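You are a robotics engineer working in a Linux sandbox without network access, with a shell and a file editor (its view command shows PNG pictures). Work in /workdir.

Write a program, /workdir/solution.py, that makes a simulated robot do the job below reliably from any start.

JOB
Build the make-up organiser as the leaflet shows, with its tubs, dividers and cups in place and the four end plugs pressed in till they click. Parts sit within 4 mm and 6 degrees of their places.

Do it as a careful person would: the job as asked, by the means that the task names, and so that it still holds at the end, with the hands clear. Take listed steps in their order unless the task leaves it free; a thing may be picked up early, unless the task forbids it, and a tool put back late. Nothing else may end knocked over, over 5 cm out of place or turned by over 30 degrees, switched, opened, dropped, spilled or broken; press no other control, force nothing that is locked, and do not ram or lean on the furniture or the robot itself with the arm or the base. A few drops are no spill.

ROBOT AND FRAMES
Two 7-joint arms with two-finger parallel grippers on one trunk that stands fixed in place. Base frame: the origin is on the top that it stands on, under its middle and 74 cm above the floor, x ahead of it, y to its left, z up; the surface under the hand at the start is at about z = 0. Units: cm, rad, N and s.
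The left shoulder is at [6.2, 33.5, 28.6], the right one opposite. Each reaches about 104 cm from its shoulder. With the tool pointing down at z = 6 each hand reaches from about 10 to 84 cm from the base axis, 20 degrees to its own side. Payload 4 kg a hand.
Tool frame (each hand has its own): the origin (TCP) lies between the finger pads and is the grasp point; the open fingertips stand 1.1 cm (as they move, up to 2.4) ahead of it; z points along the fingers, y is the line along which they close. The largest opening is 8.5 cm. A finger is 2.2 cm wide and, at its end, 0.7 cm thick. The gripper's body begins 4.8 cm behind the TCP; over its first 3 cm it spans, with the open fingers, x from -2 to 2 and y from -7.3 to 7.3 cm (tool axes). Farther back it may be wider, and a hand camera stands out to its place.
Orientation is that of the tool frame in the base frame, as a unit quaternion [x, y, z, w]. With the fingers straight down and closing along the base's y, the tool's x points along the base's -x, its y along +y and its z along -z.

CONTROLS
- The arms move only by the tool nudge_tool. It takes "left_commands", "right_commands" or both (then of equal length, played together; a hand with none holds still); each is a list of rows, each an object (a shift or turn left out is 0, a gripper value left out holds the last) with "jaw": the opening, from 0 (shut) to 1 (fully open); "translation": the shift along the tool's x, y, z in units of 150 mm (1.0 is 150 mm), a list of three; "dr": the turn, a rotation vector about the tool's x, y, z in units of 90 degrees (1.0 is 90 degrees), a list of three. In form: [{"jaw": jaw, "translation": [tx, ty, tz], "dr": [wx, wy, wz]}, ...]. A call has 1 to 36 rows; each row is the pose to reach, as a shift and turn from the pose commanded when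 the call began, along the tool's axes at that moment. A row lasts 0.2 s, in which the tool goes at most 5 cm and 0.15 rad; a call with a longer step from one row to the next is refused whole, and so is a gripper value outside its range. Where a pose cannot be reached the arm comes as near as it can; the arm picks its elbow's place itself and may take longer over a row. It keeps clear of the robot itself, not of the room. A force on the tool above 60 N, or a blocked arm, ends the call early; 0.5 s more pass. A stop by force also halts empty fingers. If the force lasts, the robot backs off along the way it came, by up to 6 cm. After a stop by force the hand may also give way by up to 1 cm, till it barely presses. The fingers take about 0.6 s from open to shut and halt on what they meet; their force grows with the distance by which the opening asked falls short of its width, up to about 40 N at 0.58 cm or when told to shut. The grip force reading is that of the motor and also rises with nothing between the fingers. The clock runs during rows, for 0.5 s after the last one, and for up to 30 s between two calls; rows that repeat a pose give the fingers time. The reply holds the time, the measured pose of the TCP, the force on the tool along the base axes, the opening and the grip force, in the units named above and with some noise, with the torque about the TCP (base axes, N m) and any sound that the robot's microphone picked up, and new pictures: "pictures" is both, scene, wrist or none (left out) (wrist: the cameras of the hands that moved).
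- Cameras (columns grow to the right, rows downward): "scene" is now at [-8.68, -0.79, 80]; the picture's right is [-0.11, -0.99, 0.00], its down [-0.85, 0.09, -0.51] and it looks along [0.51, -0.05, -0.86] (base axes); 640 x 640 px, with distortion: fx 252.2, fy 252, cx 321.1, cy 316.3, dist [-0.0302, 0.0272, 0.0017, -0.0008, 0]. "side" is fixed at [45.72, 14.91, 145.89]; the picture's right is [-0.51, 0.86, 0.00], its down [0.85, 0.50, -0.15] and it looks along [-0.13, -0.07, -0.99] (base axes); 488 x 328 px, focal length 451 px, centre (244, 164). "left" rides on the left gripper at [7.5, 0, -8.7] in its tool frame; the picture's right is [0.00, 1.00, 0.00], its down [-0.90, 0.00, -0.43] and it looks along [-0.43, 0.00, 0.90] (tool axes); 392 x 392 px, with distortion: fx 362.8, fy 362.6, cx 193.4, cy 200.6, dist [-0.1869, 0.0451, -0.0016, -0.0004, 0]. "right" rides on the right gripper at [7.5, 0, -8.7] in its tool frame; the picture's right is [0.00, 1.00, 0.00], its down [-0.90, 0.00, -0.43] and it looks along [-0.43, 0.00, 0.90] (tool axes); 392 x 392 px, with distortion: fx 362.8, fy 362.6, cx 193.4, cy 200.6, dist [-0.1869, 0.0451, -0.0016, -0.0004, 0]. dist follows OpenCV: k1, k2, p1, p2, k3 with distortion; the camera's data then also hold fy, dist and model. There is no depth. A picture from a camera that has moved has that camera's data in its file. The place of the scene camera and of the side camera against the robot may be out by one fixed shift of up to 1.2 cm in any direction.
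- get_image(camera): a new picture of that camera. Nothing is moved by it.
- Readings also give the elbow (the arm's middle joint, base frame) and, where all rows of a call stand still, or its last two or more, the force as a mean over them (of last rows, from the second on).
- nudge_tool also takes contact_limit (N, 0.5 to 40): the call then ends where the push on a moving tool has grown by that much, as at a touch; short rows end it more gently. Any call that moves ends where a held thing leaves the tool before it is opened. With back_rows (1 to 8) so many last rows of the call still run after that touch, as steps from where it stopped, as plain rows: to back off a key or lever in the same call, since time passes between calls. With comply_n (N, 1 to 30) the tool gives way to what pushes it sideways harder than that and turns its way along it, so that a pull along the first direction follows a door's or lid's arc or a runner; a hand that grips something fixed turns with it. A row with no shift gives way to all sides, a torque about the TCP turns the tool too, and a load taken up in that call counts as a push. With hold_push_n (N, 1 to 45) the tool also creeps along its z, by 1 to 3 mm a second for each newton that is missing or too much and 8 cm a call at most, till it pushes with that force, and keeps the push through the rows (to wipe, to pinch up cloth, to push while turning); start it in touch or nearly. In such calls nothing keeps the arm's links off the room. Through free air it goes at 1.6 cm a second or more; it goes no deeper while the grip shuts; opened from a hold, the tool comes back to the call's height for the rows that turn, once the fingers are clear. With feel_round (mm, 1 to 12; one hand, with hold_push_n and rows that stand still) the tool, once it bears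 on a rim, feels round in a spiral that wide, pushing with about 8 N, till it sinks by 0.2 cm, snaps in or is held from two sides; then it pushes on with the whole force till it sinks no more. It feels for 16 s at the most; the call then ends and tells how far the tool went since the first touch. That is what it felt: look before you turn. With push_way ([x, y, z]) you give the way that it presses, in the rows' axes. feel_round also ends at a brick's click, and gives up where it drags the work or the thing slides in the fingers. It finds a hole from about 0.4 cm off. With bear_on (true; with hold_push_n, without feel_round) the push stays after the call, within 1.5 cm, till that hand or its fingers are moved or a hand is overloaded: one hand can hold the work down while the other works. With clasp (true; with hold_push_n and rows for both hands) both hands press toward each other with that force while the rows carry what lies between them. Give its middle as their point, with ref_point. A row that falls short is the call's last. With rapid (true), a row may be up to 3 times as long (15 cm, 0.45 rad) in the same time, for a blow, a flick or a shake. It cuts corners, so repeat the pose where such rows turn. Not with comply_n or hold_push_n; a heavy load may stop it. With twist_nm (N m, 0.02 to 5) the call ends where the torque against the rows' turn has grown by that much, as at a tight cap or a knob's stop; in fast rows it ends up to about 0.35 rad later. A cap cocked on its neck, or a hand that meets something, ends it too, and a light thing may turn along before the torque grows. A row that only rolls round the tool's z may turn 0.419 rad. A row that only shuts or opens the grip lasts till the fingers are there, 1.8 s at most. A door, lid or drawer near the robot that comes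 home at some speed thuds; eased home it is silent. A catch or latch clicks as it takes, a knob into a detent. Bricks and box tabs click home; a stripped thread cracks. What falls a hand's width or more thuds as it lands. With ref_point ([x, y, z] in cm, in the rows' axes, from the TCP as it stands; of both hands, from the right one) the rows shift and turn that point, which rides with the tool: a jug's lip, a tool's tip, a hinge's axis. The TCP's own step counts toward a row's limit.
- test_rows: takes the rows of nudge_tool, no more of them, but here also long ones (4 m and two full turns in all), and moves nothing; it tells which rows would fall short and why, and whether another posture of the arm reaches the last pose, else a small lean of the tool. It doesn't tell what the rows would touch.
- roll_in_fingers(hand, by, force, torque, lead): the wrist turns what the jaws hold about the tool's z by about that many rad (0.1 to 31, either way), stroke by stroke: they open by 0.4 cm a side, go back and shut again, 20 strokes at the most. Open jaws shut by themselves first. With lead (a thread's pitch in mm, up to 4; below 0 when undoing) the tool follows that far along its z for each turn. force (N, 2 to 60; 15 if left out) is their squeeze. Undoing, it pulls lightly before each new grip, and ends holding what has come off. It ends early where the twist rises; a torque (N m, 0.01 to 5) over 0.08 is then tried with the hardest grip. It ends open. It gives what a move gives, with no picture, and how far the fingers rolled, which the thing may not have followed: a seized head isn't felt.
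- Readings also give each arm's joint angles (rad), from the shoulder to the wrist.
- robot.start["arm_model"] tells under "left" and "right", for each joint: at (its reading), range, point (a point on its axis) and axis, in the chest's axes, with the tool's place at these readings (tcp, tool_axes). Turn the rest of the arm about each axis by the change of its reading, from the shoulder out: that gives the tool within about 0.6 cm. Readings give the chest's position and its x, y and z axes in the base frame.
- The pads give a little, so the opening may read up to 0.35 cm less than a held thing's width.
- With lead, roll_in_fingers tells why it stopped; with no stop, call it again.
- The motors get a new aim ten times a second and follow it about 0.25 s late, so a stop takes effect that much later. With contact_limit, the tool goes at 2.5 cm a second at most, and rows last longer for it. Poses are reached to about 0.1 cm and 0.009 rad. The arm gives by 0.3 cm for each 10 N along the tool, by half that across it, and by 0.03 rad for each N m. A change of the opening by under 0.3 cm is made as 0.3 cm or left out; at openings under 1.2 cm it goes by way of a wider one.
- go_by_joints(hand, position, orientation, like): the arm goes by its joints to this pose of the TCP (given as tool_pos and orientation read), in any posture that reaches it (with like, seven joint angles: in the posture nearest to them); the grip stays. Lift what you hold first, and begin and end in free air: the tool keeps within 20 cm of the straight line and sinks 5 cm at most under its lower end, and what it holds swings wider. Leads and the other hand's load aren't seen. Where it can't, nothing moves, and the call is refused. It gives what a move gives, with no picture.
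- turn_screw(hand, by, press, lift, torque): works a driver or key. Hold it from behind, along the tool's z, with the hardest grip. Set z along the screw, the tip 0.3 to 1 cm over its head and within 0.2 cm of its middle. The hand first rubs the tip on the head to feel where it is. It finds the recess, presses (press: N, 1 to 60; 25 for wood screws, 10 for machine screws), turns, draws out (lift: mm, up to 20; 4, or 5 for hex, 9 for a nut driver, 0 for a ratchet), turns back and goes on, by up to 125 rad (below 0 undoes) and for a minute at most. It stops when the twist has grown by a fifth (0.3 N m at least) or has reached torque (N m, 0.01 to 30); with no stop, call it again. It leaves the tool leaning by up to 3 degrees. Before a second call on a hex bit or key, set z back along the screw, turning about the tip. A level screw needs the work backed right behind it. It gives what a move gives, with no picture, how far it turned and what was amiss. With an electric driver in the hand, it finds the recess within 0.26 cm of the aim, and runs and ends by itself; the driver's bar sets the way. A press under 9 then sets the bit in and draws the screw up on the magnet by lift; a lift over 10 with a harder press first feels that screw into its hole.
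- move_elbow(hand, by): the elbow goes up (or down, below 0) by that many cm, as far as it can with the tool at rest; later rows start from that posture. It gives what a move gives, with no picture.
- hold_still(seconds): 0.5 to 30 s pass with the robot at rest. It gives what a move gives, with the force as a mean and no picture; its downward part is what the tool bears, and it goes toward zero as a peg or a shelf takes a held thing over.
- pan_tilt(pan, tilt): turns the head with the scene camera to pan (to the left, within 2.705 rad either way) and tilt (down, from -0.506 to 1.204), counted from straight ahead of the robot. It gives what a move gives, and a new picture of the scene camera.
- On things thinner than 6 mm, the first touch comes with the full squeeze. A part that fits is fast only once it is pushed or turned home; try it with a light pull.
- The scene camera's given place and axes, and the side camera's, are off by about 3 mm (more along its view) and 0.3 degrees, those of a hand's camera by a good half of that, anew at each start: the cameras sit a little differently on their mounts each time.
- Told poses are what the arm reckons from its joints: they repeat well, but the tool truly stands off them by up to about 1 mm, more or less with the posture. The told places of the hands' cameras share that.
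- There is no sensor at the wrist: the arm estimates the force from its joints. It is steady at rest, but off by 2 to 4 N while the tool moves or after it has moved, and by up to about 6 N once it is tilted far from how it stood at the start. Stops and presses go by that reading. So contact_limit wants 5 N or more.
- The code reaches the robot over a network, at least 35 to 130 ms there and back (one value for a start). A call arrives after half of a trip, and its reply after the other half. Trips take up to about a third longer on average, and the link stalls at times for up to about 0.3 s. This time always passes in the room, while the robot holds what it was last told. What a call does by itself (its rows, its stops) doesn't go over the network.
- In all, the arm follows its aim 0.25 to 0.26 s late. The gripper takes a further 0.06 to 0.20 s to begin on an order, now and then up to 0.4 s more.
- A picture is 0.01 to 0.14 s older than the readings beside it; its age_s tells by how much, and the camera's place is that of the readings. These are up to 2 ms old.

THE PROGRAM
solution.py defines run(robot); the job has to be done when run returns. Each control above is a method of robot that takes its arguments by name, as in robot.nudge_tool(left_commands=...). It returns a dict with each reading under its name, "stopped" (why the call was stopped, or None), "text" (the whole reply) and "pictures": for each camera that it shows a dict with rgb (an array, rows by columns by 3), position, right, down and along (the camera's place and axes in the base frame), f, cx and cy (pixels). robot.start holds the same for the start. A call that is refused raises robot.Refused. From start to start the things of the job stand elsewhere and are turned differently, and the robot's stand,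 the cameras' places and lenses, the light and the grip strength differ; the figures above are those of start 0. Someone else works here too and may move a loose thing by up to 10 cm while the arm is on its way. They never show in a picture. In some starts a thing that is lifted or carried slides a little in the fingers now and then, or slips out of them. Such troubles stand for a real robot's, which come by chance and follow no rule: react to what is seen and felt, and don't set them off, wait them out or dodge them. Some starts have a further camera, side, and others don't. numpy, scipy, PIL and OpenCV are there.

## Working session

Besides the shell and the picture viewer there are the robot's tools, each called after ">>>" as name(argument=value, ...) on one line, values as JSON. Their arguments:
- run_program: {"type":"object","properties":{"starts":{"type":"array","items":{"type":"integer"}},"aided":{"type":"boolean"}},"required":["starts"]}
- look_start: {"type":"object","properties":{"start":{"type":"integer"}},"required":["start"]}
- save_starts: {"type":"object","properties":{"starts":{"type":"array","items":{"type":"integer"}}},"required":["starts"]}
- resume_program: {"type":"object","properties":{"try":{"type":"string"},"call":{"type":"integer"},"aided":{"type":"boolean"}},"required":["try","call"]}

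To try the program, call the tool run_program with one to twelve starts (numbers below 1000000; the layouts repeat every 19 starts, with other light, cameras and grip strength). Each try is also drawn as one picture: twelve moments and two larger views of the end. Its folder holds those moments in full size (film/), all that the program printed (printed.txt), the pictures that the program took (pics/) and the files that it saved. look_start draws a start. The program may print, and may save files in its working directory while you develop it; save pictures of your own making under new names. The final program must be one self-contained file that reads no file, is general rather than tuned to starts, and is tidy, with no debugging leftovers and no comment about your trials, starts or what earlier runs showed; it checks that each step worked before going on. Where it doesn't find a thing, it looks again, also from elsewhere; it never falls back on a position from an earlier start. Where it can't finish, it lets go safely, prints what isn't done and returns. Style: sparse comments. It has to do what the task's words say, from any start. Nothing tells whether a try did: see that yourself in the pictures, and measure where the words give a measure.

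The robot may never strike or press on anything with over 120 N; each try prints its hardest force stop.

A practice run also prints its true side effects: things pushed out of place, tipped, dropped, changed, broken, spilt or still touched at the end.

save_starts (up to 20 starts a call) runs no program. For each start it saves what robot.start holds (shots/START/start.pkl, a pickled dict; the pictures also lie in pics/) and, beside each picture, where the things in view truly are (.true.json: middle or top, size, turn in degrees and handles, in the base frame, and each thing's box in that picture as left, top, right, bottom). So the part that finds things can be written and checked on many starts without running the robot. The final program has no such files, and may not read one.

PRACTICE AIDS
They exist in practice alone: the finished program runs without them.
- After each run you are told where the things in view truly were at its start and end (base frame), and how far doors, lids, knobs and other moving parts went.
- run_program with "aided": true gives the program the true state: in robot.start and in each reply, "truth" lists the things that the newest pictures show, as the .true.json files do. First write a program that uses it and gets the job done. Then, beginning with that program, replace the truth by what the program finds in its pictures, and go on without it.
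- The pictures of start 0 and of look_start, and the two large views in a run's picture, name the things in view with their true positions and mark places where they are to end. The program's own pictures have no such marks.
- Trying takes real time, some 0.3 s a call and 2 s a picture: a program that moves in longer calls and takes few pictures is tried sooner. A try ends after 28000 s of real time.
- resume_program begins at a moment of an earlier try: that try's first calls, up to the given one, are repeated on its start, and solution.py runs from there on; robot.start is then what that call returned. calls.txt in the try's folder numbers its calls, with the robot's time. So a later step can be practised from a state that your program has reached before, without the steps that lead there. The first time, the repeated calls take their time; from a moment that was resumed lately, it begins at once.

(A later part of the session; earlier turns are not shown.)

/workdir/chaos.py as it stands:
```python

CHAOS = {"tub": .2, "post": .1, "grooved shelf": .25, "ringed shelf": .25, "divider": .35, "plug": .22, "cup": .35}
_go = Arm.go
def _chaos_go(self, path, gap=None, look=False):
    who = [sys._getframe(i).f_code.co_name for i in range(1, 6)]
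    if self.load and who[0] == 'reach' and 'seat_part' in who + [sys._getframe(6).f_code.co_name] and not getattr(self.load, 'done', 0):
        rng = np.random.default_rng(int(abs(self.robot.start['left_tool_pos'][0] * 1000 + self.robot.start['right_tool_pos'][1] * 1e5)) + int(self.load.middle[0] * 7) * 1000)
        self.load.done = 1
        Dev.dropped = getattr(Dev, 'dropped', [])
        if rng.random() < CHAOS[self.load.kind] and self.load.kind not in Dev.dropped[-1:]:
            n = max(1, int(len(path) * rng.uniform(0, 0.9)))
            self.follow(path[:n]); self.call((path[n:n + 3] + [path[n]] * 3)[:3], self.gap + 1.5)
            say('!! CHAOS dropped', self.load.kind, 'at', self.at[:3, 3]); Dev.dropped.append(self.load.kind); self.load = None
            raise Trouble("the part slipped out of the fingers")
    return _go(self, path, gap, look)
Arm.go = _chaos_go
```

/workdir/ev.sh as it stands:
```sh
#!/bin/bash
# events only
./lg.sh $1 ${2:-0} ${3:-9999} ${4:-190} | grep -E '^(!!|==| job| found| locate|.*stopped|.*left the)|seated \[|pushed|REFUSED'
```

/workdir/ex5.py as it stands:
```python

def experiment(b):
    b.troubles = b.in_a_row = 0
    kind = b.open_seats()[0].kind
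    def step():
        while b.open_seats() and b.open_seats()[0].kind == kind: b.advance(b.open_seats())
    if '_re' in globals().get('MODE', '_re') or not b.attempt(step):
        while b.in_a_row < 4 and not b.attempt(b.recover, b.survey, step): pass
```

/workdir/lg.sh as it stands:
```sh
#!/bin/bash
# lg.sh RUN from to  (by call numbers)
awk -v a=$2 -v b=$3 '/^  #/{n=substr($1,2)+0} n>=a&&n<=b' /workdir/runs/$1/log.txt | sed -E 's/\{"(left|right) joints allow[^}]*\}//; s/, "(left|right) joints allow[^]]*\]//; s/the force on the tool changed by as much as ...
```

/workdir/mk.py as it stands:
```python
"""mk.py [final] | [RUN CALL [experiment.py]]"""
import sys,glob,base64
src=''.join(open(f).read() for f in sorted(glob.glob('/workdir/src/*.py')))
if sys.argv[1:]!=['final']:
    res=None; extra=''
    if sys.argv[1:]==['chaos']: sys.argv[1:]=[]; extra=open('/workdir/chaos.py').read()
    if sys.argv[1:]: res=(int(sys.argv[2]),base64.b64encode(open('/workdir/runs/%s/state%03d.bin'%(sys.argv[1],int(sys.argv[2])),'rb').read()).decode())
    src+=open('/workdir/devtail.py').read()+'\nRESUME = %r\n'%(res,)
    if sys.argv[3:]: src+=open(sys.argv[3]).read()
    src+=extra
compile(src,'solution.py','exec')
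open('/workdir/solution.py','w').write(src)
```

>>> resume_program(try="027_start20", call=379, aided=true)

```text
start 20: the program ran to its end; ended at 1637 s after 77 calls; force stops 0; side effects: none; picture: runs/029_start20/film.png
truly, at the start (base frame, cm): rack base middle [40.4, 9.2, 1.3], turned -84.0 degrees; grooved shelf middle [40.7, 46.5, 2.2], turned -90.0 degrees; ringed shelf middle [40.7, -25.5, 2.2], turned -90.0 degrees; rack post middle [23.2, 42.3, 4.8], turned -90.0 degrees; rack post middle [23.2, 47.1, 4.8], turned -90.0 degrees; rack post middle [28.8, 42.3, 4.8], turned -90.0 degrees; rack post middle [28.8, 47.1, 4.8], turned -90.0 degrees; little tub middle [26.0, 53.7, 2.5], turned -90.0 degrees; brush cup middle [45.2, 29.4, 3.5], turned 176.0 degrees; shelf divider middle [26.0, 36.5, 2.6], turned -90.0 degrees; rack post middle [23.2, -21.3, 4.8], turned -90.0 degrees; rack post middle [23.2, -26.1, 4.8], turned -90.0 degrees; rack post middle [28.8, -21.3, 4.8], turned -90.0 degrees; rack post middle [28.8, -26.1, 4.8], turned -90.0 degrees; little tub middle [26.0, -32.7, 2.5], turned -90.0 degrees; brush cup middle [43.5, -9.3, 3.5], turned -90.0 degrees
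truly, at the end (base frame, cm): rack base middle [40.1, 9.2, 1.3], turned -84.0 degrees; grooved shelf middle [40.1, 9.2, 9.6], turned -84.0 degrees; ringed shelf middle [40.1, 9.2, 18.5], turned 96.0 degrees; rack post middle [35.9, -1.1, 13.9], turned 124.0 degrees; rack post middle [44.4, 19.5, 13.9], turned -67.0 degrees; rack post middle [33.9, 18.4, 5.1], turned 169.0 degrees; rack post middle [33.9, 18.4, 13.9], turned 171.0 degrees; little tub middle [40.5, 5.1, 2.8], turned 96.0 degrees; brush cup middle [37.5, -22.6, 3.5], turned 67.0 degrees; shelf divider middle [40.6, 5.8, 11.8], turned 96.0 degrees; rack post middle [35.9, -1.1, 5.1], turned -139.0 degrees; rack post middle [46.4, 0.0, 13.9], turned -6.0 degrees; rack post middle [44.4, 19.5, 5.1], turned 7.0 degrees; rack post middle [46.4, 0.0, 5.1], turned -9.0 degrees; little tub middle [39.6, 13.2, 2.8], turned 96.0 degrees; brush cup middle [43.5, -9.3, 3.5], turned -90.0 degrees
#456 calls 456 real 231 s
```

```bash
cd /workdir && ./ev.sh 029_start20 | cut -c1-150; python mk.py 019_start26 134 ex5.py
```

```text
== plug after call 379
 job left cup75[45.2 29.5 3.6] tilt 0 in part 0 open 6.3 pick
 locate [-. -.06 -. ] [45.15 29.42 .56] .75
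 locate [.01 -.01 .01] [45.16 29.41 .56] .74
 found v394-401 on None: cup76[37.5 -22.6 3.6] DOUBT MISSING []
== plug after call 401
 job left plu45[43.4 24.1 1.2]/90 tilt 35 in part -90 open 4.2 pull_out
 locate [-.03 -.12 . ] [44.65 23.8 1.24] .63
 locate [. -.03 .02] [44.65 23.77 1.26] .62
 found v422-432 on None: plu74[21. .3 1.3]/90 DOUBT MISSING []
== plug after call 432
 job left plu74[21. .3 1.3]/90 tilt 30 in part -60 open 3.8 pick
 locate [.03 -.01 -.02] [21.17 1.59 1.27] .82
 locate [-. .01 -.01] [21.17 1.6 1.27] .82
 pushed [.06 .02 .39]
 seated [-.11 .09 .48] .92
!! calls 456 real 231 s
```

>>> resume_program(try="019_start26", call=134, aided=true)

```text
start 26: the program ran to its end; ended at 745 s after 77 calls; force stops 0; side effects: none; picture: runs/030_start26/film.png
truly, at the start (base frame, cm): rack base middle [33.2, 9.4, 1.3], turned -98.0 degrees; grooved shelf middle [45.7, 46.5, 2.2], turned -90.0 degrees; ringed shelf middle [47.9, -31.2, 2.0], turned 127.0 degrees; rack post middle [28.2, 42.3, 4.8], turned -90.0 degrees; rack post middle [28.2, 47.1, 4.8], turned -90.0 degrees; rack post middle [33.8, 42.3, 4.8], turned -90.0 degrees; rack post middle [33.8, 47.1, 4.8], turned -90.0 degrees; little tub middle [31.0, 53.7, 2.5], turned -90.0 degrees; brush cup middle [48.5, 30.3, 3.5], turned -90.0 degrees; shelf divider middle [31.0, 36.5, 2.6], turned -90.0 degrees; rack post middle [26.3, -21.3, 4.8], turned -97.0 degrees; rack post middle [25.7, -26.1, 4.8], turned -97.0 degrees; rack post middle [31.8, -22.0, 4.8], turned -97.0 degrees; rack post middle [31.2, -26.8, 4.8], turned -97.0 degrees; little tub middle [27.6, -33.0, 2.5], turned -97.0 degrees; brush cup middle [44.3, -10.7, 3.5], turned -36.0 degrees
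truly, at the end (base frame, cm): rack base middle [33.1, 9.2, 1.3], turned -98.0 degrees; grooved shelf middle [33.2, 9.2, 9.6], turned -98.0 degrees; ringed shelf middle [47.9, -31.2, 2.0], turned 127.0 degrees; rack post middle [26.6, 0.3, 5.1], turned 131.0 degrees; rack post middle [28.2, 47.1, 4.8], turned -90.0 degrees; rack post middle [39.7, 18.2, 5.1], turned 142.0 degrees; rack post middle [37.1, -1.2, 5.1], turned 129.0 degrees; little tub middle [33.7, 13.3, 2.8], turned -98.0 degrees; brush cup middle [48.5, 30.3, 3.5], turned -90.0 degrees; shelf divider middle [31.9, 33.2, 1.1], turned -95.0 degrees; rack post middle [26.3, -21.3, 4.8], turned -97.0 degrees; rack post middle [25.7, -26.1, 4.8], turned -97.0 degrees; rack post middle [31.2, -26.8, 4.8], turned -97.0 degrees; little tub middle [32.6, 5.2, 2.8], turned -98.0 degrees; brush cup middle [44.3, -10.7, 3.5], turned -36.0 degrees; shelf divider middle [33.6, 12.6, 11.8], turned -98.0 degrees
#175 Trouble: no divider can be taken up.
#192 Trouble: no divider can be taken up.
#211 Trouble: no divider can be taken up.
#211 calls 211 real 192 s
```

```bash
cd /workdir && ./ev.sh 030_start26 | cut -c1-150
```

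```text
== recover after call 134
 found v137-152 on None: DOUBT div68[31.9 33.2 1. ]/106 div67[31.9 33.1 .7]/90 div30[32.5 34.5 2.6] MISSING ['divider']
 found v157-162 on None: div75[31.9 33.2 1.1]/75 DOUBT MISSING []
== divider after call 162
 job right div59[29.7 -15.9 2.6] tilt 15 in part 15 open 1.7 pick
 locate [-. -.03 .01] [29.73 -15.92 .47] .78
 locate [-.03 .02 .01] [29.69 -15.9 .48] .71
 pushed [-. .17 -.01]
 seated [.04 .04 .03] .81
== divider after call 175
!! Trouble: no divider can be taken up.
== recover after call 175
 found v178-192 on None: DOUBT MISSING []
== divider after call 192
!! Trouble: no divider can be taken up.
== recover after call 192
 found v196-211 on None: DOUBT MISSING []
== divider after call 211
!! Trouble: no divider can be taken up.
!! calls 211 real 192 s
```

```bash
cd /workdir && wc -l src/*.py && python mk.py && wc -l solution.py && cat src/a_geom.py
```

```text
  282 src/a_geom.py
  474 src/b_vision.py
  219 src/c_motion.py
  221 src/d_scene.py
  728 src/e_task.py
 1924 total
2035 solution.py
"""Builds the make-up organiser with two arms, guided by the cameras on their hands."""
from itertools import chain, product

import cv2
import numpy as np
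from scipy.spatial.transform import Rotation

DEG = np.pi / 180
SIGNS = (1, -1)


# ---------------------------------------------------------------- poses (4 x 4 matrices, cm)

def pose(shift=(0, 0, 0), turn=(0, 0, 0)):
    T = np.eye(4)
    T[:3, :3] = cv2.Rodrigues(np.array(turn, float))[0]
    T[:3, 3] = shift
    return T


def spin(angle):
    return pose(turn=(0, 0, angle))


def lean(angle):
    return pose(turn=(0, angle, 0))


def raised(T, by):
    return pose((0, 0, by)) @ T


def inverse(T):
    return np.linalg.inv(T)


def apply(T, points):
    return np.asarray(points, float) @ T[:3, :3].T + T[:3, 3]


def turn_of(T):
    return Rotation.from_matrix(T[:3, :3]).as_rotvec()


def distance(A, B):
    return np.linalg.norm(A[:3, 3] - B[:3, 3])


def angle_between(A, B):
    return np.linalg.norm(turn_of(inverse(A) @ B))


def heading_of(T):
    return np.arctan2(-T[0, 1], T[1, 1])


def ramp(value, low, high):
    return np.clip((value - low) / (high - low), 0, 1)


DOWN = lean(np.pi)


# ---------------------------------------------------------------- shapes

class Shape:
    """A rigid thing as the edges that a camera sees and the solids that hide or obstruct."""

    def __init__(self, paint=None):
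        self.paint = paint
        self.points, self.tangents = np.zeros((0, 3)), np.zeros((0, 3))
        self.boxes, self.tubes, self.hulls = [], [], []

    def _add(self, points, tangents):
        self.points = np.vstack([self.points, points])
        self.tangents = np.vstack([self.tangents, tangents])

    def line(self, a, b, pitch=0.6):
        a, b = np.array(a, float), np.array(b, float)
        length = np.linalg.norm(b - a)
        n = int(np.ceil(length / pitch))
        self._add(a + np.outer((np.arange(n) + 0.5) / n, b - a), np.tile((b - a) / length, (n, 1)))

    def ring(self, x, y, r, z, n=24):
        a = np.arange(n) * 2 * np.pi / n
        self._add(np.c_[x + r * np.cos(a), y + r * np.sin(a), np.full(n, z)], np.c_[-np.sin(a), np.cos(a), 0 * a])

    def rect(self, x, y, half_x, half_y, z, corner, pitch=0.6):
        for s in SIGNS:
            self.line((x - half_x + corner, y + s * half_y, z), (x + half_x - corner, y + s * half_y, z), pitch)
            self.line((x + s * half_x, y - half_y + corner, z), (x + s * half_x, y + half_y - corner, z), pitch)

    def box(self, xs, ys, zs):
        self.boxes.append([min(xs), min(ys), min(zs), max(xs), max(ys), max(zs)])
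        self.hulls.append(np.array(list(product(xs, ys, zs)), float))

    def tube(self, x, y, bore, r, z0, z1):
        self.tubes.append([x, y, bore, r, z0, z1])
        around = np.arange(12) * np.pi / 6
        self.hulls.append(np.array([(x + r * np.cos(a), y + r * np.sin(a), z) for a in around for z in (z0, z1)]))

    def include(self, other, shift):
        x, y, z = shift
        self._add(other.points + shift, other.tangents)
        self.boxes += [np.add(box, (x, y, z, x, y, z)) for box in other.boxes]
        self.tubes += [np.add(tube, (x, y, 0, 0, z, z)) for tube in other.tubes]
        self.hulls += [hull + shift for hull in other.hulls]

    @property
    def corners(self):
        return np.vstack(self.hulls)

    @property
    def middle(self):
        return (self.corners.min(0) + self.corners.max(0)) / 2

    def edges(self, eye):
        """The fixed edges plus the outlines of the round solids as seen from the eye."""
        points, tangents = [self.points], [self.tangents]
        for x, y, _, r, z0, z1 in self.tubes:
            n = max(3, int((z1 - z0) / 0.5))
            z = z0 + (np.arange(n) + 0.5) / n * (z1 - z0)
            toward = np.arctan2(eye[1] - y, eye[0] - x)
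            half = np.arccos(min(1, r / np.hypot(eye[0] - x, eye[1] - y)))
            for a in (toward + half, toward - half):
                points.append(np.c_[np.full(n, x + r * np.cos(a)), np.full(n, y + r * np.sin(a)), z])
                tangents.append(np.tile((0, 0, 1.0), (n, 1)))
        return np.vstack(points), np.vstack(tangents)

    def hides(self, points, eye, grow):
        """Which points are hidden from the eye by the solids, these grown by a margin."""
        ray = eye - points
        ray[abs(ray) < 1e-9] = 1e-9
        hidden = np.zeros(len(points), bool)
        if self.boxes:
            boxes = np.array(self.boxes)
            a = (boxes[:, :3] - grow - points[:, None]) / ray[:, None]
            b = (boxes[:, 3:] + grow - points[:, None]) / ray[:, None]
            enter, leave = np.minimum(a, b).max(2), np.maximum(a, b).min(2)
            hidden |= ((leave > np.maximum(enter, 0)) & (enter < 1)).any(1)
        if self.tubes:
            x, y, bore, r, z0, z1 = np.array(self.tubes).T
            a, b = (z0 - grow - points[:, 2:]) / ray[:, 2:], (z1 + grow - points[:, 2:]) / ray[:, 2:]
            enter, leave = np.maximum(np.minimum(a, b), 0), np.minimum(np.maximum(a, b), 1)
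            origin = (points[:, :1] - x) + 1j * (points[:, 1:2] - y)
            along = ray[:, :1] + 1j * ray[:, 1:2]
            nearest = np.clip(-(origin / along).real, enter, np.maximum(enter, leave))
            farthest = np.maximum(abs(origin + enter * along), abs(origin + leave * along))
            hidden |= ((leave > enter) & (abs(origin + nearest * along) < r + grow) & (farthest > bore - grow)).any(1)
        return hidden


SOCKETS = [(a * 9.8, b * 5.3) for a, b in product(SIGNS, SIGNS)]


def add_sockets(shape, z0, z1):
    for x, y in SOCKETS:
        shape.tube(x, y, 0.8, 1.25, z0, z1)
        shape.ring(x, y, 0.8, z1)
        shape.ring(x, y, 1.25, z1)


def make_base():
    shape = Shape("black")
    shape.box((-11, 11), (-6.5, 6.5), (0, 0.8))
    shape.rect(0, 0, 11, 6.5, 0.8, 0.3)
    shape.rect(0, 0, 11, 6.5, 0, 0.3)
    add_sockets(shape, 0.8, 2.6)
    for x, s in product((4.09, -4.09), SIGNS):
        shape.box((x + s * 3.76, x + s * 3.99), (-4.87, 4.87), (0.8, 1.27))
        shape.box((x - 3.99, x + 3.99), (s * 4.64, s * 4.87), (0.8, 1.27))
        for z in (0.8, 1.27):
            shape.rect(x, 0, 3.875 + 0.115 * s, 4.755 + 0.115 * s, z, 0.3, 1.2)
    return shape


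def make_shelf(ringed):
    shape = Shape("black")
    shape.box((-11, 11), (-6.5, 6.5), (1.4, 1.8))
    shape.rect(0, 0, 11, 6.5, 1.4, 0.3)
    add_sockets(shape, 0, 3.4)
    for x, y in SOCKETS:
        shape.ring(x, y, 1.25, 0)
    for s in SIGNS:
        shape.box((-8.62, 8.62), (s * 6.2, s * 6.5), (1.8, 3.4))
        shape.box((s * 10.7, s * 11), (-4.12, 4.12), (1.8, 3.4))
        for inset, z in ((0, 3.4), (0.3, 3.4), (0.3, 1.8)):
            shape.line((-8.62, s * (6.5 - inset), z), (8.62, s * (6.5 - inset), z))
            shape.line((s * (11 - inset), -4.12, z), (s * (11 - inset), 4.12, z))
        if ringed:
            shape.tube(s * 4.2, 0, 2.66, 2.94, 1.8, 2.6)
            for r, z in product((2.66, 2.94), (1.8, 2.6)):
                shape.ring(s * 4.2, 0, r, z, 32)
            continue
        for end, flank in product(SIGNS, SIGNS):
            xs = (s * 3.4 + flank * 0.27, s * 3.4 + flank * 0.56)
            shape.box(xs, (end * 5.43, end * 6.2), (1.8, 3.4))
            shape.line((xs[0], end * 5.43, 3.4), (xs[1], end * 5.43, 3.4))
            for x in xs:
                shape.line((x, end * 5.5, 3.4), (x, end * 6.15, 3.4), 0.22)
                shape.line((x, end * 5.43, 2.0), (x, end * 5.43, 3.3), 0.45)
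    return shape


def make_post():
    shape = Shape("gold")
    shape.tube(0, 0, 0, 0.8, 0.15, 8.35)
    for r, z in ((0.645, 0), (0.8, 0.15), (0.8, 8.35), (0.645, 8.5)):
        shape.ring(0, 0, r, z)
    return shape


def make_plug():
    shape = Shape("gold")
    shape.tube(0, 0, 0, 0.78, 0.05, 1.2)
    shape.tube(0, 0, 0, 1.25, 1.2, 2.2)
    shape.box((-0.66, 0.66), (-0.66, 0.66), (2.2, 2.5))
    for r, z in ((0.78, 0.05), (1.25, 1.2), (1.25, 2.2), (0.95, 2.5)):
        shape.ring(0, 0, r, z, 32)
    return shape


def make_cup():
    shape = Shape("pink")
    shape.tube(0, 0, 2.23, 2.5, 0.35, 6)
    shape.tube(0, 0, 0, 2.5, 0, 0.35)
    for r, z in ((2.5, 0), (2.23, 0.35), (2.23, 6), (2.5, 6)):
        shape.ring(0, 0, r, z, 40)
    return shape


def make_tub():
    shape = Shape("pink")
    shape.box((-3.3, 3.3), (-4.2, 4.2), (0, 0.3))
    for s in SIGNS:
        shape.box((s * 3.34, s * 3.6), (-4.5, 4.5), (0.25, 3.95))
        shape.box((-3.6, 3.6), (s * 4.24, s * 4.5), (0.25, 3.95))
    for inset, z in ((0, 0.25), (0, 3.95), (0.26, 3.95)):
        shape.rect(0, 0, 3.6 - inset, 4.5 - inset, z, 0.8, 0.4)
    return shape


def make_divider():
    shape = Shape("pink")
    shape.box((-0.18, 0.18), (-6, 6), (0, 4.2))
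    for s, z in product(SIGNS, (0, 4.2)):
        shape.line((s * 0.18, -5.9, z), (s * 0.18, 5.9, z))
        shape.line((-0.15, s * 6, z), (0.15, s * 6, z), 0.1)
    for a, b in product(SIGNS, SIGNS):
        shape.line((a * 0.18, b * 6, 0.2), (a * 0.18, b * 6, 4.0), 0.5)
    return shape


SHAPES = {"base": make_base(), "grooved shelf": make_shelf(False), "ringed shelf": make_shelf(True),
          "post": make_post(), "plug": make_plug(), "cup": make_cup(), "tub": make_tub(), "divider": make_divider()}
ROUND = ("post", "plug", "cup")
HOLDERS = {"post": Shape(), "divider": Shape()}
HOLDERS["post"].tube(0, 0, 0, 1.2, 0, 1.6)
HOLDERS["divider"].box((-0.55, 0.55), (-6.4, 6.4), (0, 1.2))
MOUTHS = {"cup": Shape(), "tub": Shape()}
MOUTHS["cup"].ring(0, 0, 2.37, 6)
MOUTHS["tub"].rect(0, 0, 3.47, 4.37, 3.95, 0.8)


def flip(kind):
    """Turns a part over about its middle."""
    return pose(SHAPES[kind].middle) @ DOWN @ pose(-SHAPES[kind].middle)


def fingertip(gap):
    """How far the fingertips stand ahead of the tool's origin."""
    return np.sqrt(5.7 ** 2 - (gap / 2 - 0.55) ** 2) - 3.28


def make_hand(gap):
    shape, tip, half = Shape(), fingertip(gap), gap / 2
    for s in SIGNS:
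        shape.box((-1.1, 1.1), (s * half, s * (half + 0.7)), (tip - 3.75, tip))
        for back, out, wide in ((1.2, 1.35, 0.9), (2.5, 1.9, 1.2), (3.8, 3.0, 1.8)):
            shape.box((-wide, wide), (s * (half + 0.3), s * (half + out)), (tip - back - 3, tip - back))
    shape.box((-2, 2), (-5.6 - 0.2 * gap, 5.6 + 0.2 * gap), (-9, min(-4.8, tip - 6.5)))
    return shape
```

```bash
cd /workdir && cat src/b_vision.py
```

```text
# ---------------------------------------------------------------- pictures

MOUNT = pose((7.5, 0, -8.73), (0, -25.5 * DEG, 0)) @ spin(np.pi / 2)
WOOD, TRAY = np.array([0.15, 0.25]), np.array([0.01, 0.04])


class Camera:
    """What is learnt about a hand's camera: its true seat on the hand and its colour cast."""

    def __init__(self):
        self.mount = MOUNT
        self.cast = np.zeros(2)

    def seat_by_fingers(self, view):
        fingers, tip = Shape(), fingertip(view.gap)
        for s in SIGNS:
            y = s * view.gap / 2
            fingers.line((-0.8, y, tip), (0.8, y, tip), 0.13)
            fingers.line((-1.1, y, tip - 0.4), (-1.1, y, tip - 3.3), 0.24)
            fingers.line((1.1, y + s * 0.645, tip - 0.45), (1.1, y + s * 0.645, tip - 1), 0.14)
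            fingers.line((1.1, y + s * 0.15, tip - 0.37), (1.1, y + s * 0.5, tip - 0.37), 0.04)
        found, _ = fit(fingers, view.tool, [view], (0.45, 0.45, 0.45, 0.002, 0.002, 0.002), (0, 1, 2),
                       frame=view.tool @ MOUNT, cover=None)
        return inverse(found) @ view.tool @ self.mount

    def calibrate(self, views):
        seats = [self.seat_by_fingers(view) for view in views]
        self.mount = pose(np.median([seat[:3, 3] for seat in seats], 0)) @ pose(turn=turn_of(MOUNT))
        chroma = np.vstack([view.chroma()[:240:4, ::4].reshape(-1, 2) for view in views])
        counts = cv2.GaussianBlur(np.histogram2d(*chroma.T, 120, [(-0.4, 0.8)] * 2)[0], None, 1.5)
        pairs = counts * np.roll(counts, np.rint(100 * (WOOD - TRAY)).astype(int), (0, 1))
        self.cast = (np.array(np.unravel_index(pairs.argmax(), pairs.shape)) - 39.5) / 100 - WOOD


class View:
    """One picture of a hand's camera."""

    def __init__(self, reply, hand, camera):
        self.data = data = reply["pictures"][hand]
        self.camera, self.gap = camera, reply[hand + "_finger_gap"]
        axes = np.array([data["right"], data["down"], data["along"]]).T
        self.tool = pose(reply[hand + "_tool_pos"], Rotation.from_matrix(axes @ MOUNT[:3, :3].T).as_rotvec())
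        self.rgb = data["rgb"].astype(np.float32)
        self.hand = make_hand(self.gap)
        self.grain = self._edge_directions()
        self._paints = None
        self.clear = np.zeros(self.rgb.shape[:2], np.float32)
        self.clear[2:-2, 2:-2] = 1
        for hull in self.hand.hulls[:-1]:
            self.fill(self.clear, apply(self.tool, hull), 0)
        self.clear = cv2.erode(self.clear, np.ones((9, 9)))

    @property
    def eye(self):
        return (self.tool @ self.camera.mount)[:3, 3]

    def project(self, points):
        local = apply(inverse(self.tool @ self.camera.mount), points)
        depth = np.maximum(local[..., 2], 0.1)
        x, y = np.clip(local[..., 0] / depth, -1, 1), np.clip(local[..., 1] / depth, -1, 1)
        k1, k2, p1, p2, _ = self.data.get("dist", (0,) * 5)
        r2 = x * x + y * y
        radial = 1 + k1 * r2 + k2 * r2 * r2
        u = self.data["f"] * (x * radial + 2 * p1 * x * y + p2 * (r2 + 2 * x * x))
        v = self.data.get("fy", self.data["f"]) * (y * radial + p1 * (r2 + 2 * y * y) + 2 * p2 * x * y)
        return np.stack([u + self.data["cx"], v + self.data["cy"]], -1)

    def fill(self, image, hull, value):
        cv2.fillConvexPoly(image, cv2.convexHull(np.rint(self.project(hull)).astype(np.int32)), value)

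    def shows(self, points, cover):
        """Which points lie in the picture, hidden neither by the hand nor by the (shape, pose) pairs of cover."""
        pixels = self.project(points)
        seen = ((pixels > 4) & (pixels < np.array(self.rgb.shape[1::-1]) - 5)).all(1)
        for shape, T in [] if cover is None else [(self.hand, self.tool), *cover]:
            back = inverse(T)
            seen[seen] = ~shape.hides(apply(back, points[seen]), apply(back, self.eye), 0.06)
        return seen

    def _edge_directions(self):
        """Per pixel, twice the angle of the edge's normal as a complex number; 1 long at a clear edge."""
        soft = cv2.GaussianBlur(16 * np.sqrt(self.rgb), None, 0.8)
        slope = (cv2.Sobel(soft, -1, 1, 0) + 1j * cv2.Sobel(soft, -1, 0, 1)) / 8
        field = (slope ** 2).sum(2) / ((abs(slope) ** 2).sum(2) + 16)
        return cv2.GaussianBlur(field.real, None, 0.8) + 1j * cv2.GaussianBlur(field.imag, None, 0.8)

    def chroma(self):
        return -np.diff(np.log(cv2.GaussianBlur(self.rgb, None, 0.8) + 8))

    def paint(self, name):
        """Per pixel, how much it looks like that material."""
        if self._paints is None:
            red, yellow = np.moveaxis(self.chroma() - self.camera.cast, 2, 0)
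            light = cv2.GaussianBlur(self.rgb.mean(2), None, 0.8)
            bright = np.percentile(light, 85)
            around = cv2.morphologyEx(light, cv2.MORPH_OPEN, cv2.getStructuringElement(cv2.MORPH_ELLIPSE, (27, 27)))
            gold = ramp(yellow - red, 0.15, 0.23) * ramp(light / bright, 0.15, 0.3)
            glare = ramp(light - around, 20, 45) * ramp(light / bright, 1.05, 1.15) * ramp(red, 0.1, 0.05)
            paints = {"gold": np.maximum(gold, glare),
                      "pink": ramp(red - 0.7 * yellow, 0.07, 0.15) * ramp(yellow, -0.2, -0.1),
                      "black": ramp(light / bright, 0.72, 0.56) * ramp(np.hypot(red - 0.02, yellow - 0.02), 0.2, 0.14),
                      "wood": ramp(yellow, 0.15, 0.2) * (1 - gold),
                      "plain": 1 - abs(self.grain)}
            self._paints = {key: value.astype(np.float32) for key, value in paints.items()}
        return self._paints[name]

    def nearest_edges(self, pixels, normals, reach):
        """Offset along each normal to the best edge within reach (px), and that edge's clearness."""
        steps = np.arange(-np.ceil(reach) - 1, np.ceil(reach) + 1.1, 0.5)
        profile = 0
        for aside in (-1, 0, 1):
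            at = pixels[:, None] + steps[:, None] * normals[:, None] + aside * (normals[:, ::-1] * (1, -1))[:, None]
            profile = profile + cv2.remap(self.rgb, at.astype(np.float32), None, cv2.INTER_CUBIC,
                                          borderMode=cv2.BORDER_REPLICATE) / 3
        slope = np.linalg.norm(profile[:, 2:] - profile[:, :-2], axis=2)
        before, here, after = slope[:, :-2], slope[:, 1:-1], slope[:, 2:]
        steps = steps[2:-2]
        merit = ((here >= before) & (here > after)) * np.minimum(here, 25) ** 0.7 * np.exp(-1.4 * (steps / reach) ** 2)
        best = np.arange(len(pixels)), merit.argmax(1)
        between = (before - after)[best] / np.minimum((before - 2 * here + after)[best], -1e-9)
        return steps[best[1]] + 0.25 * np.clip(between, -1, 1), (merit[best] > 0) * ramp(here[best], 2, 12)


def sample(image, pixels):
    column = np.clip(np.rint(pixels[..., 0]).astype(int), 0, image.shape[1] - 1)
    return image[np.clip(np.rint(pixels[..., 1]).astype(int), 0, image.shape[0] - 1), column]


def outline(shape, T, view, cover, frame):
    """The visible edge points of a shape: their pixels, normals and how the pixels move with the pose."""
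    eye = apply(inverse(T), view.eye)
    points, tangents = shape.edges(eye)
    free = ~shape.hides(points, eye, -0.02)
    points, tangents = apply(T, points[free]), tangents[free] @ T[:3, :3].T
    pixels = view.project(points)
    along = view.project(points + 0.01 * tangents) - pixels
    length = np.linalg.norm(along, axis=1)
    keep = view.shows(points, cover) & (length > 0.02)
    points, pixels = points[keep], pixels[keep]
    normals = along[keep, ::-1] * (1, -1) / length[keep, None]
    moves = [points + 1e-3 * axis for axis in frame[:3, :3].T]
    moves += [points + 1e-3 * np.cross(axis, points - frame[:3, 3]) for axis in frame[:3, :3].T]
    return pixels, normals, np.moveaxis(view.project(np.array(moves)) - pixels, 0, 2) / 1e-3


def inward(shape, T, view, pixels, normals):
    """Per edge point, the side of its normal on which the shape lies; 0 away from the silhouette."""
    mask = np.zeros(view.rgb.shape[:2], np.uint8)
    for hull in shape.hulls:
        view.fill(mask, apply(T, hull), 1)
    return sample(mask, pixels + 2.5 * normals).astype(int) - sample(mask, pixels - 2.5 * normals)


def merits(shape, T, outlines, trials, blur=0):
    """How well each trial change of pose lays edges on edges and the silhouette round the shape's colour."""
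    def soft(image):
        return cv2.GaussianBlur(image, None, blur) if blur else image

    merit = 0
    thin = 1 + sum(len(pixels) for _, (pixels, _, _) in outlines) // 260
    for view, parts in outlines:
        pixels, normals, slopes = (part[::thin] for part in parts)
        moved = pixels.astype(np.float32) + np.tensordot(trials.astype(np.float32), slopes.astype(np.float32), (1, 2))
        grain = soft(view.grain.real) + 1j * soft(view.grain.imag)
        merit = merit + (sample(grain, moved) @ (normals[:, 0] - 1j * normals[:, 1]) ** 2).real * (1 + 0.3 * blur)
        if shape.paint:
            side, paint = inward(shape, T, view, pixels, normals), soft(view.paint(shape.paint))
            moved, step = moved[:, side != 0], ((1.5 + blur) * side[:, None] * normals)[side != 0]
            merit = merit + (sample(paint, moved + step) - sample(paint, moved - step)).sum(1)
    return merit


def best_change(shape, T, outlines, spread, axes):
    """The best change of pose along the given axes: on a grid, or for all six by ever finer random trials."""
    if len(axes) == 6:
        dice, best = np.random.default_rng(0), np.zeros((8, 6))
        for stride in np.geomspace(0.7, 0.05, 10):
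            trials = np.vstack([best, np.repeat(best, 200, 0) + stride * spread * dice.normal(size=(1600, 6))])
            best = trials[np.argsort(-merits(shape, T, outlines, trials, 6 * stride))[:8]]
        return best[0]
    ranges = [[0]] * 6
    for axis in axes:
        speed = max(np.percentile(np.linalg.norm(slopes[..., axis], axis=1), 80) for _, (_, _, slopes) in outlines)
        n = int(np.clip(spread[axis] * speed / 1.7, 1, 11 if len(axes) > 2 else 24))
        ranges[axis] = np.linspace(-spread[axis], spread[axis], 2 * n + 1)
    trials = np.array(list(product(*ranges)))
    return trials[np.argmax(merits(shape, T, outlines, trials) * (1 - 0.04 * ((trials / spread) ** 2).sum(1)))]


def fit(shape, guess, views, spread, search=(), frame=None, cover=()):
    """Fits a shape's edges to the pictures; returns its pose and the share of edges that were found.

    spread is the doubt in the guess: three shifts and three turns along the axes of frame."""
    spread = np.array(spread, float)
    frame = pose(apply(guess, shape.middle)) if frame is None else frame

    def changed(change):
        return frame @ pose(change[:3], change[3:]) @ inverse(frame) @ guess

    def outlines(change):
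        found = [(view, outline(shape, changed(change), view, cover, frame)) for view in views]
        return [(view, parts) for view, parts in found if len(parts[0]) >= 8]

    change = np.zeros(6)
    if search and outlines(change):
        change = best_change(shape, guess, outlines(change), spread, search)
    for reach in (3, 2, 1.5, 1.5):
        rows, misses, weights = [], [], []
        for view, (pixels, normals, slopes) in outlines(change):
            miss, clearness = view.nearest_edges(pixels, normals, reach)
            rows.append(np.einsum("ni,nik->nk", normals, slopes))
            misses.append(miss)
            weights.append(clearness * min(2, 80 / len(miss)))
        if not rows:
            return guess, 0.0
        rows, misses, weights = np.vstack(rows), np.concatenate(misses), np.concatenate(weights)
        step = np.zeros(6)
        for _ in range(5):
            weighted = rows.T * weights / (1 + ((misses - rows @ step) / (0.3 * reach)) ** 2)
            step = np.linalg.solve(weighted @ rows + np.diag(spread ** -2), weighted @ misses - change / spread ** 2)
        change += step
    agreement = [(sample(view.grain, pixels) * (normals[:, 0] - 1j * normals[:, 1]) ** 2).real
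                 for view, (pixels, normals, _) in outlines(change)]
    return changed(change), np.concatenate(agreement).mean() if agreement else 0.0


def painted(shape, T, views, cover=()):
    """The share of a shape's picture that has its colour."""
    points = apply(T, shape.middle + 0.75 * (shape.points - shape.middle))
    values = [value for view in views
              for value in sample(view.paint(shape.paint), view.project(points[view.shows(points, cover)]))]
    return np.mean(values) if values else 0.0


def contrast(shape, T, views, cover=()):
    """How much more of a shape's colour lies just inside its silhouette than just outside."""
    values = []
    for view in views:
        pixels, normals, _ = outline(shape, T, view, cover, np.eye(4))
        if len(pixels):
            side = inward(shape, T, view, pixels, normals)
            reach = max(1.5, 0.15 * view.data["f"] / np.linalg.norm(view.eye - apply(T, shape.middle)))
            pixels, step, paint = pixels[side != 0], (reach * side[:, None] * normals)[side != 0], view.paint(shape.paint)
            values.extend(sample(paint, pixels + step) - sample(paint, pixels - step))
    return np.mean(values) if values else 0.0


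# ---------------------------------------------------------------- finding things

CELL = 0.2
TRAY_HALF, TRAY_FLOOR, TRAY_RIM = (15.1, 16.0), 0.5, 0.9
FOUND, LIKELY, SURE, CLEAR = 0.22, 0.42, 0.5, 0.62


class Plan:
    """A patch of the table as a raster, rows along y and columns along x."""

    def __init__(self, low, high):
        self.low = np.array(low, float)
        self.x, self.y = np.meshgrid(np.arange(low[0], high[0], CELL), np.arange(low[1], high[1], CELL))

    def cells(self, points):
        return (np.asarray(points)[..., :2] - self.low) / CELL

    def stamp(self, points):
        """The cells under the convex hull of the points."""
        mask = np.zeros(self.x.shape, np.uint8)
        cv2.fillConvexPoly(mask, cv2.convexHull(np.rint(self.cells(points) * 16).astype(np.int32)), 1, shift=4)
        return mask

    def paint(self, views, name, z, cover=()):
        """The mean of the pictures' paint on the level z, where cover doesn't hide it; that level comes out sharp."""
        points = np.dstack([self.x, self.y, np.full_like(self.x, z)])
        hulls = [apply(T, hull) for shape, T in cover for hull in shape.hulls]
        total, weight = 0, 0.05
        for view in views:
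            clear = view.clear.copy()
            for hull in hulls:
                if hull[:, 2].max() > z:
                    view.fill(clear, hull, 0)
            pixels = view.project(points).astype(np.float32)
            seen = cv2.remap(clear, pixels, None, cv2.INTER_LINEAR)
            total, weight = total + seen * cv2.remap(view.paint(name), pixels, None, cv2.INTER_LINEAR), weight + seen
        return (total / weight).astype(np.float32)


def disc(radius):
    size = 2 * int(round(radius / CELL)) + 1
    return cv2.getStructuringElement(cv2.MORPH_ELLIPSE, (size, size))


def foot(kind, T):
    """The height of a part's lowest point."""
    return apply(T, np.vstack([SHAPES[kind].corners, SHAPES[kind].points]))[:, 2].min()


def resting(kind, turn):
    """The pose of a part so turned, lying on z = 0 with its middle over the origin."""
    T = pose(turn=turn)
    middle = apply(T, SHAPES[kind].middle)
    return pose((-middle[0], -middle[1], -foot(kind, T))) @ T


UPRIGHT, ON_STEM, ON_SIDE, TOPPLING, ON_HEAD = ((0, angle * DEG, 0) for angle in (0, 68, 90, 110, 180))
# how a part can rest: its turn, the level where it shows best, the step of headings, how many look alike from afar
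RESTS = {"base": [(UPRIGHT, 0.8, 5, 1)],
         "grooved shelf": [(UPRIGHT, 2.6, 5, 1)],
         "ringed shelf": [(UPRIGHT, 2.6, 5, 1)],
         "tub": [(UPRIGHT, 3.0, 6, 1)],
         "cup": [(UPRIGHT, 4.5, 180, 1), (ON_SIDE, 2.5, 12, 4), (ON_HEAD, 4.5, 180, 1)],
         "divider": [(UPRIGHT, 4.2, 3, 1), (ON_SIDE, 0.3, 5, 1)],
         "post": [(UPRIGHT, (4, 6.5, 8.2), 180, 1), (ON_SIDE, 0.8, 6, 1)],
         "plug": [(UPRIGHT, 2.3, 180, 1), (ON_STEM, 1.3, 180, 12), (ON_SIDE, 1.3, 180, 12), (ON_HEAD, 1.2, 180, 1)]}


def sightings(kind, rest, views, plan, floor, allowed, cover, count):
    """Rough poses on the floor at which a blot of the part's colour has the part's outline."""
    turn, level, step, alike = rest
    shape, T = SHAPES[kind], resting(kind, turn)
    paint = np.mean([plan.paint(views, shape.paint, floor + z, cover) for z in np.atleast_1d(level)], 0) * allowed
    reach = np.linalg.norm(apply(T, shape.corners)[:, :2], axis=1).max() + 1.6
    half = np.ceil(reach / CELL) * CELL
    small = Plan((-half, -half), (half + CELL / 2, half + CELL / 2))
    best, heading = np.full(paint.shape, -1, np.float32), np.zeros(paint.shape)
    for angle in np.arange(0, 180, step) * DEG:
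        inside = small.stamp(apply(spin(angle) @ T, shape.corners))
        around = cv2.dilate(inside, disc(1.2)) - cv2.dilate(inside, disc(0.4))
        merit = cv2.filter2D(paint, -1, inside / inside.sum() - around / around.sum(), borderType=cv2.BORDER_CONSTANT)
        heading[merit > best] = angle
        best = np.maximum(best, merit)
    for _ in range(count):
        cell = np.unravel_index(best.argmax(), best.shape)
        if best[cell] < 0.2:
            return
        x, y = plan.x[cell], plan.y[cell]
        yield [pose((x, y, floor), (0, 0, heading[cell] + 2 * np.pi * i / alike)) @ T for i in range(alike)]
        best[np.hypot(plan.x - x, plan.y - y) < 0.6 * reach] = 0


def colour_votes(views, name, cover, points):
    """Per point, the views that show the colour there less those that don't; known parts are left out of the vote."""
    votes = 0
    for view in views:
        behind, alike = view.clear.copy(), view.clear.copy()
        for shape, T in cover:
            for hull in shape.hulls:
                view.fill(alike if shape.paint == name else behind, apply(T, hull), 0)
        paint = view.paint(name)
        votes = votes + sample(cv2.erode(alike, np.ones((5, 5))) * (paint - behind * (1 - paint)), view.project(points))
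    return votes


def tumbled(kind, views, low, high, cover, count):
    """Rough poses within the box, turned any way, at which the part fits into its colour in all the views."""
    shape, dice, pitch = SHAPES[kind], np.random.default_rng(0), np.cbrt(np.prod(high - low) / 6e5)
    grid = np.stack(np.meshgrid(*[np.arange(a, b, pitch) for a, b in zip(low, high)], indexing="ij"), -1)
    votes = np.pad(colour_votes(views, shape.paint, cover, grid), 1, constant_values=-1)
    edges = shape.edges(shape.middle + (99, 0, 0))[0] - shape.middle
    edges = 0.92 * edges[dice.permutation(len(edges))[:90]]

    def merit(middles, turns):
        cells = np.rint((middles[:, None] + edges @ turns.as_matrix().transpose(0, 2, 1) - low) / pitch).astype(int) + 1
        return votes[tuple(np.moveaxis(np.clip(cells, 0, np.array(votes.shape) - 1), 2, 0))].mean(1)

    likely = grid[votes[1:-1, 1:-1, 1:-1] > max(1, 0.6 * votes.max())]
    if not len(likely):
        return
    middles, turns = dice.choice(likely, 30000), Rotation.from_quat(dice.normal(size=(30000, 4)))
    best = np.argsort(-merit(middles, turns))[:60]
    for stride in np.geomspace(1, 0.1, 20):
        tries = np.repeat(best, 40)
        noise = stride * dice.normal(size=(len(tries), 6)) * (np.arange(len(tries)) % 40 > 0)[:, None]
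        middles, turns = middles[tries] + 0.8 * noise[:, :3], Rotation.from_rotvec(0.2 * noise[:, 3:]) * turns[tries]
        best = merit(middles, turns).reshape(-1, 40).argmax(1) + 40 * np.arange(len(best))
    found = []
    for i in best[np.argsort(-merit(middles[best], turns[best]))]:
        T = pose(middles[i], turns[i].as_rotvec()) @ pose(-shape.middle)
        if len(found) < count and all(distance(T, other) > 1.5 for other in found):
            found.append(T)
            yield T


def facing(views, shape, T, count=4):
    """Of many views, those that show most of a part."""
    if len(views) < count:
        return views
    corners = apply(T, shape.points[::4])
    shown = [(view.shows(corners, ()).mean() - 0.002 * np.linalg.norm(view.eye - T[:3, 3]), i)
             for i, view in enumerate(views)]
    return [views[i] for share, i in sorted(shown, reverse=True)[:count] if share > 0.25]


def holder(kind, T):
    """The tray's stand round the foot of an upright post or divider, as a list of (shape, pose)."""
    return [(HOLDERS[kind], T)] if kind in HOLDERS and T[2, 2] > 0.9 and T[2, 3] < TRAY_RIM else []


def doubt(kind, T, shift):
    """The spread and the search axes for fitting a part that rests on something."""
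    height, rocking = (0.25, 0.03) if "shelf" in kind else (0.03, 0.004)
    if kind in ROUND and abs(T[2, 2]) > 0.9:
        return (shift, shift, height, rocking, rocking, 1e-4), (0, 1)
    return (shift, shift, height, rocking, rocking, shift * (0.3 if kind in ("plug", "cup") else 0.1)), (0, 1, 5)


def settled(kind, T):
    """The same pose in a standard form: a round part's y level, a divider's z upward and its x downward."""
    if kind in ROUND:
        return pose(T[:3, 3], (0, 0, np.arctan2(T[1, 2], T[0, 2]))) @ lean(np.arccos(np.clip(T[2, 2], -1, 1)))
    if kind == "divider":
        T = T @ flip(kind) if T[2, 2] < 0 else T
        return T @ spin(np.pi * (T[2, 0] > 0))
    return T


def hollowness(kind, T, views, cover):
    """Above 0 where the pictures show a part's mouth as a hollow: darker than its rim and unevenly shaded."""
    rings, vote = [apply(T, MOUTHS[kind].points * (size, size, 1)) for size in (1, 0.75, 0.35)], 0
    for view in views:
        ray, seen = view.eye - rings[0].mean(0), view.shows(rings[0], cover)
        if T[:3, 2] @ ray > 0.28 * np.linalg.norm(ray) and seen.mean() > 0.7:
            light = np.log(sample(cv2.blur(view.rgb.sum(2), (3, 3)), view.project(np.array(rings)[:, seen])) + 12)
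            vote += np.clip(np.median(light[0] - light[1]) + np.ptp(np.percentile(light[1:], (20, 80))) - 0.35, -0.25, 0.25)
    return vote


def right_way_round(kind, T, views, cover):
    return max(T, T @ flip(kind), key=lambda T: hollowness(kind, T, views, cover)) if kind in MOUTHS else T


def settle(kind, guess, views, cover, shift, askew=False):
    """Refines a rough pose, with askew also in height and lean; returns it with a score from edges and colour."""
    shape = SHAPES[kind]
    cover = [(other, T) for other, T in cover if distance(T, guess) < 25]
    T = guess
    for spread, axes in [((shift,) * 3 + (0.2,) * 3, range(6))] * 2 if askew else [doubt(kind, T, shift)]:
        T, _ = fit(shape, T, views, spread, axes, cover=cover + holder(kind, T))
    cover += holder(kind, T)
    T, support = fit(shape, T, views, *doubt(kind, T, 0.25), cover=cover)
    if kind == "plug":  # its few edges drown in glare
        support = (support + contrast(shape, T, views, cover)) / 2
    return T, support * min(1, painted(shape, T, views, cover) / 0.7) * (foot(kind, T) > -0.4)


def find_outline(wood, plan, bands, allowed, span):
    """The pose at which the weighted bands, each a list of (xs, ys) rectangles, cover the most wood."""
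    small, best = Plan((-26, -26), (26.1, 26.1)), (-np.inf, None)
    for angle in np.arange(-span, span + 1) * DEG:
        kernel = 0
        for weight, rectangles in bands:
            band = np.max([small.stamp(apply(spin(angle), list(product(xs, ys, [0])))) for xs, ys in rectangles], 0)
            kernel = kernel + band / band.sum() * weight
        merit = cv2.filter2D(wood, -1, kernel, borderType=cv2.BORDER_CONSTANT) * allowed
        cell = np.unravel_index(merit.argmax(), merit.shape)
        if merit[cell] > best[0]:
            best = merit[cell], pose((plan.x[cell], plan.y[cell], 0), (0, 0, angle))
    return best[1]


def find_leaflet(wood, plan):
    """The pose of the middle of the leaflet's foot: a long edge with wood before it and beside it."""
    bands = [(0.7, [((-1.4, -0.2), (-20, 20))]), (0.3, [((0.2, 1.6), (s * 22, s * 24)) for s in SIGNS]),
             (-1, [((0.2, 1.6), (-20, 20))])]
    return find_outline(wood, plan, bands, (abs(plan.x - 52) < 16) & (abs(plan.y) < 25), 8)


def find_tray(wood, plan, side):
    def frame(a, b):
        x, y = TRAY_HALF
        return [band for s in SIGNS for band in (((s * (x + a), s * (x + b)), (-y, y)), ((-x, x), (s * (y + a), s * (y + b))))]

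    return find_outline(wood, plan, [(1, frame(0.1, 0.9)), (-1, frame(-0.9, -0.1))], side * plan.y > 5, 25)
```

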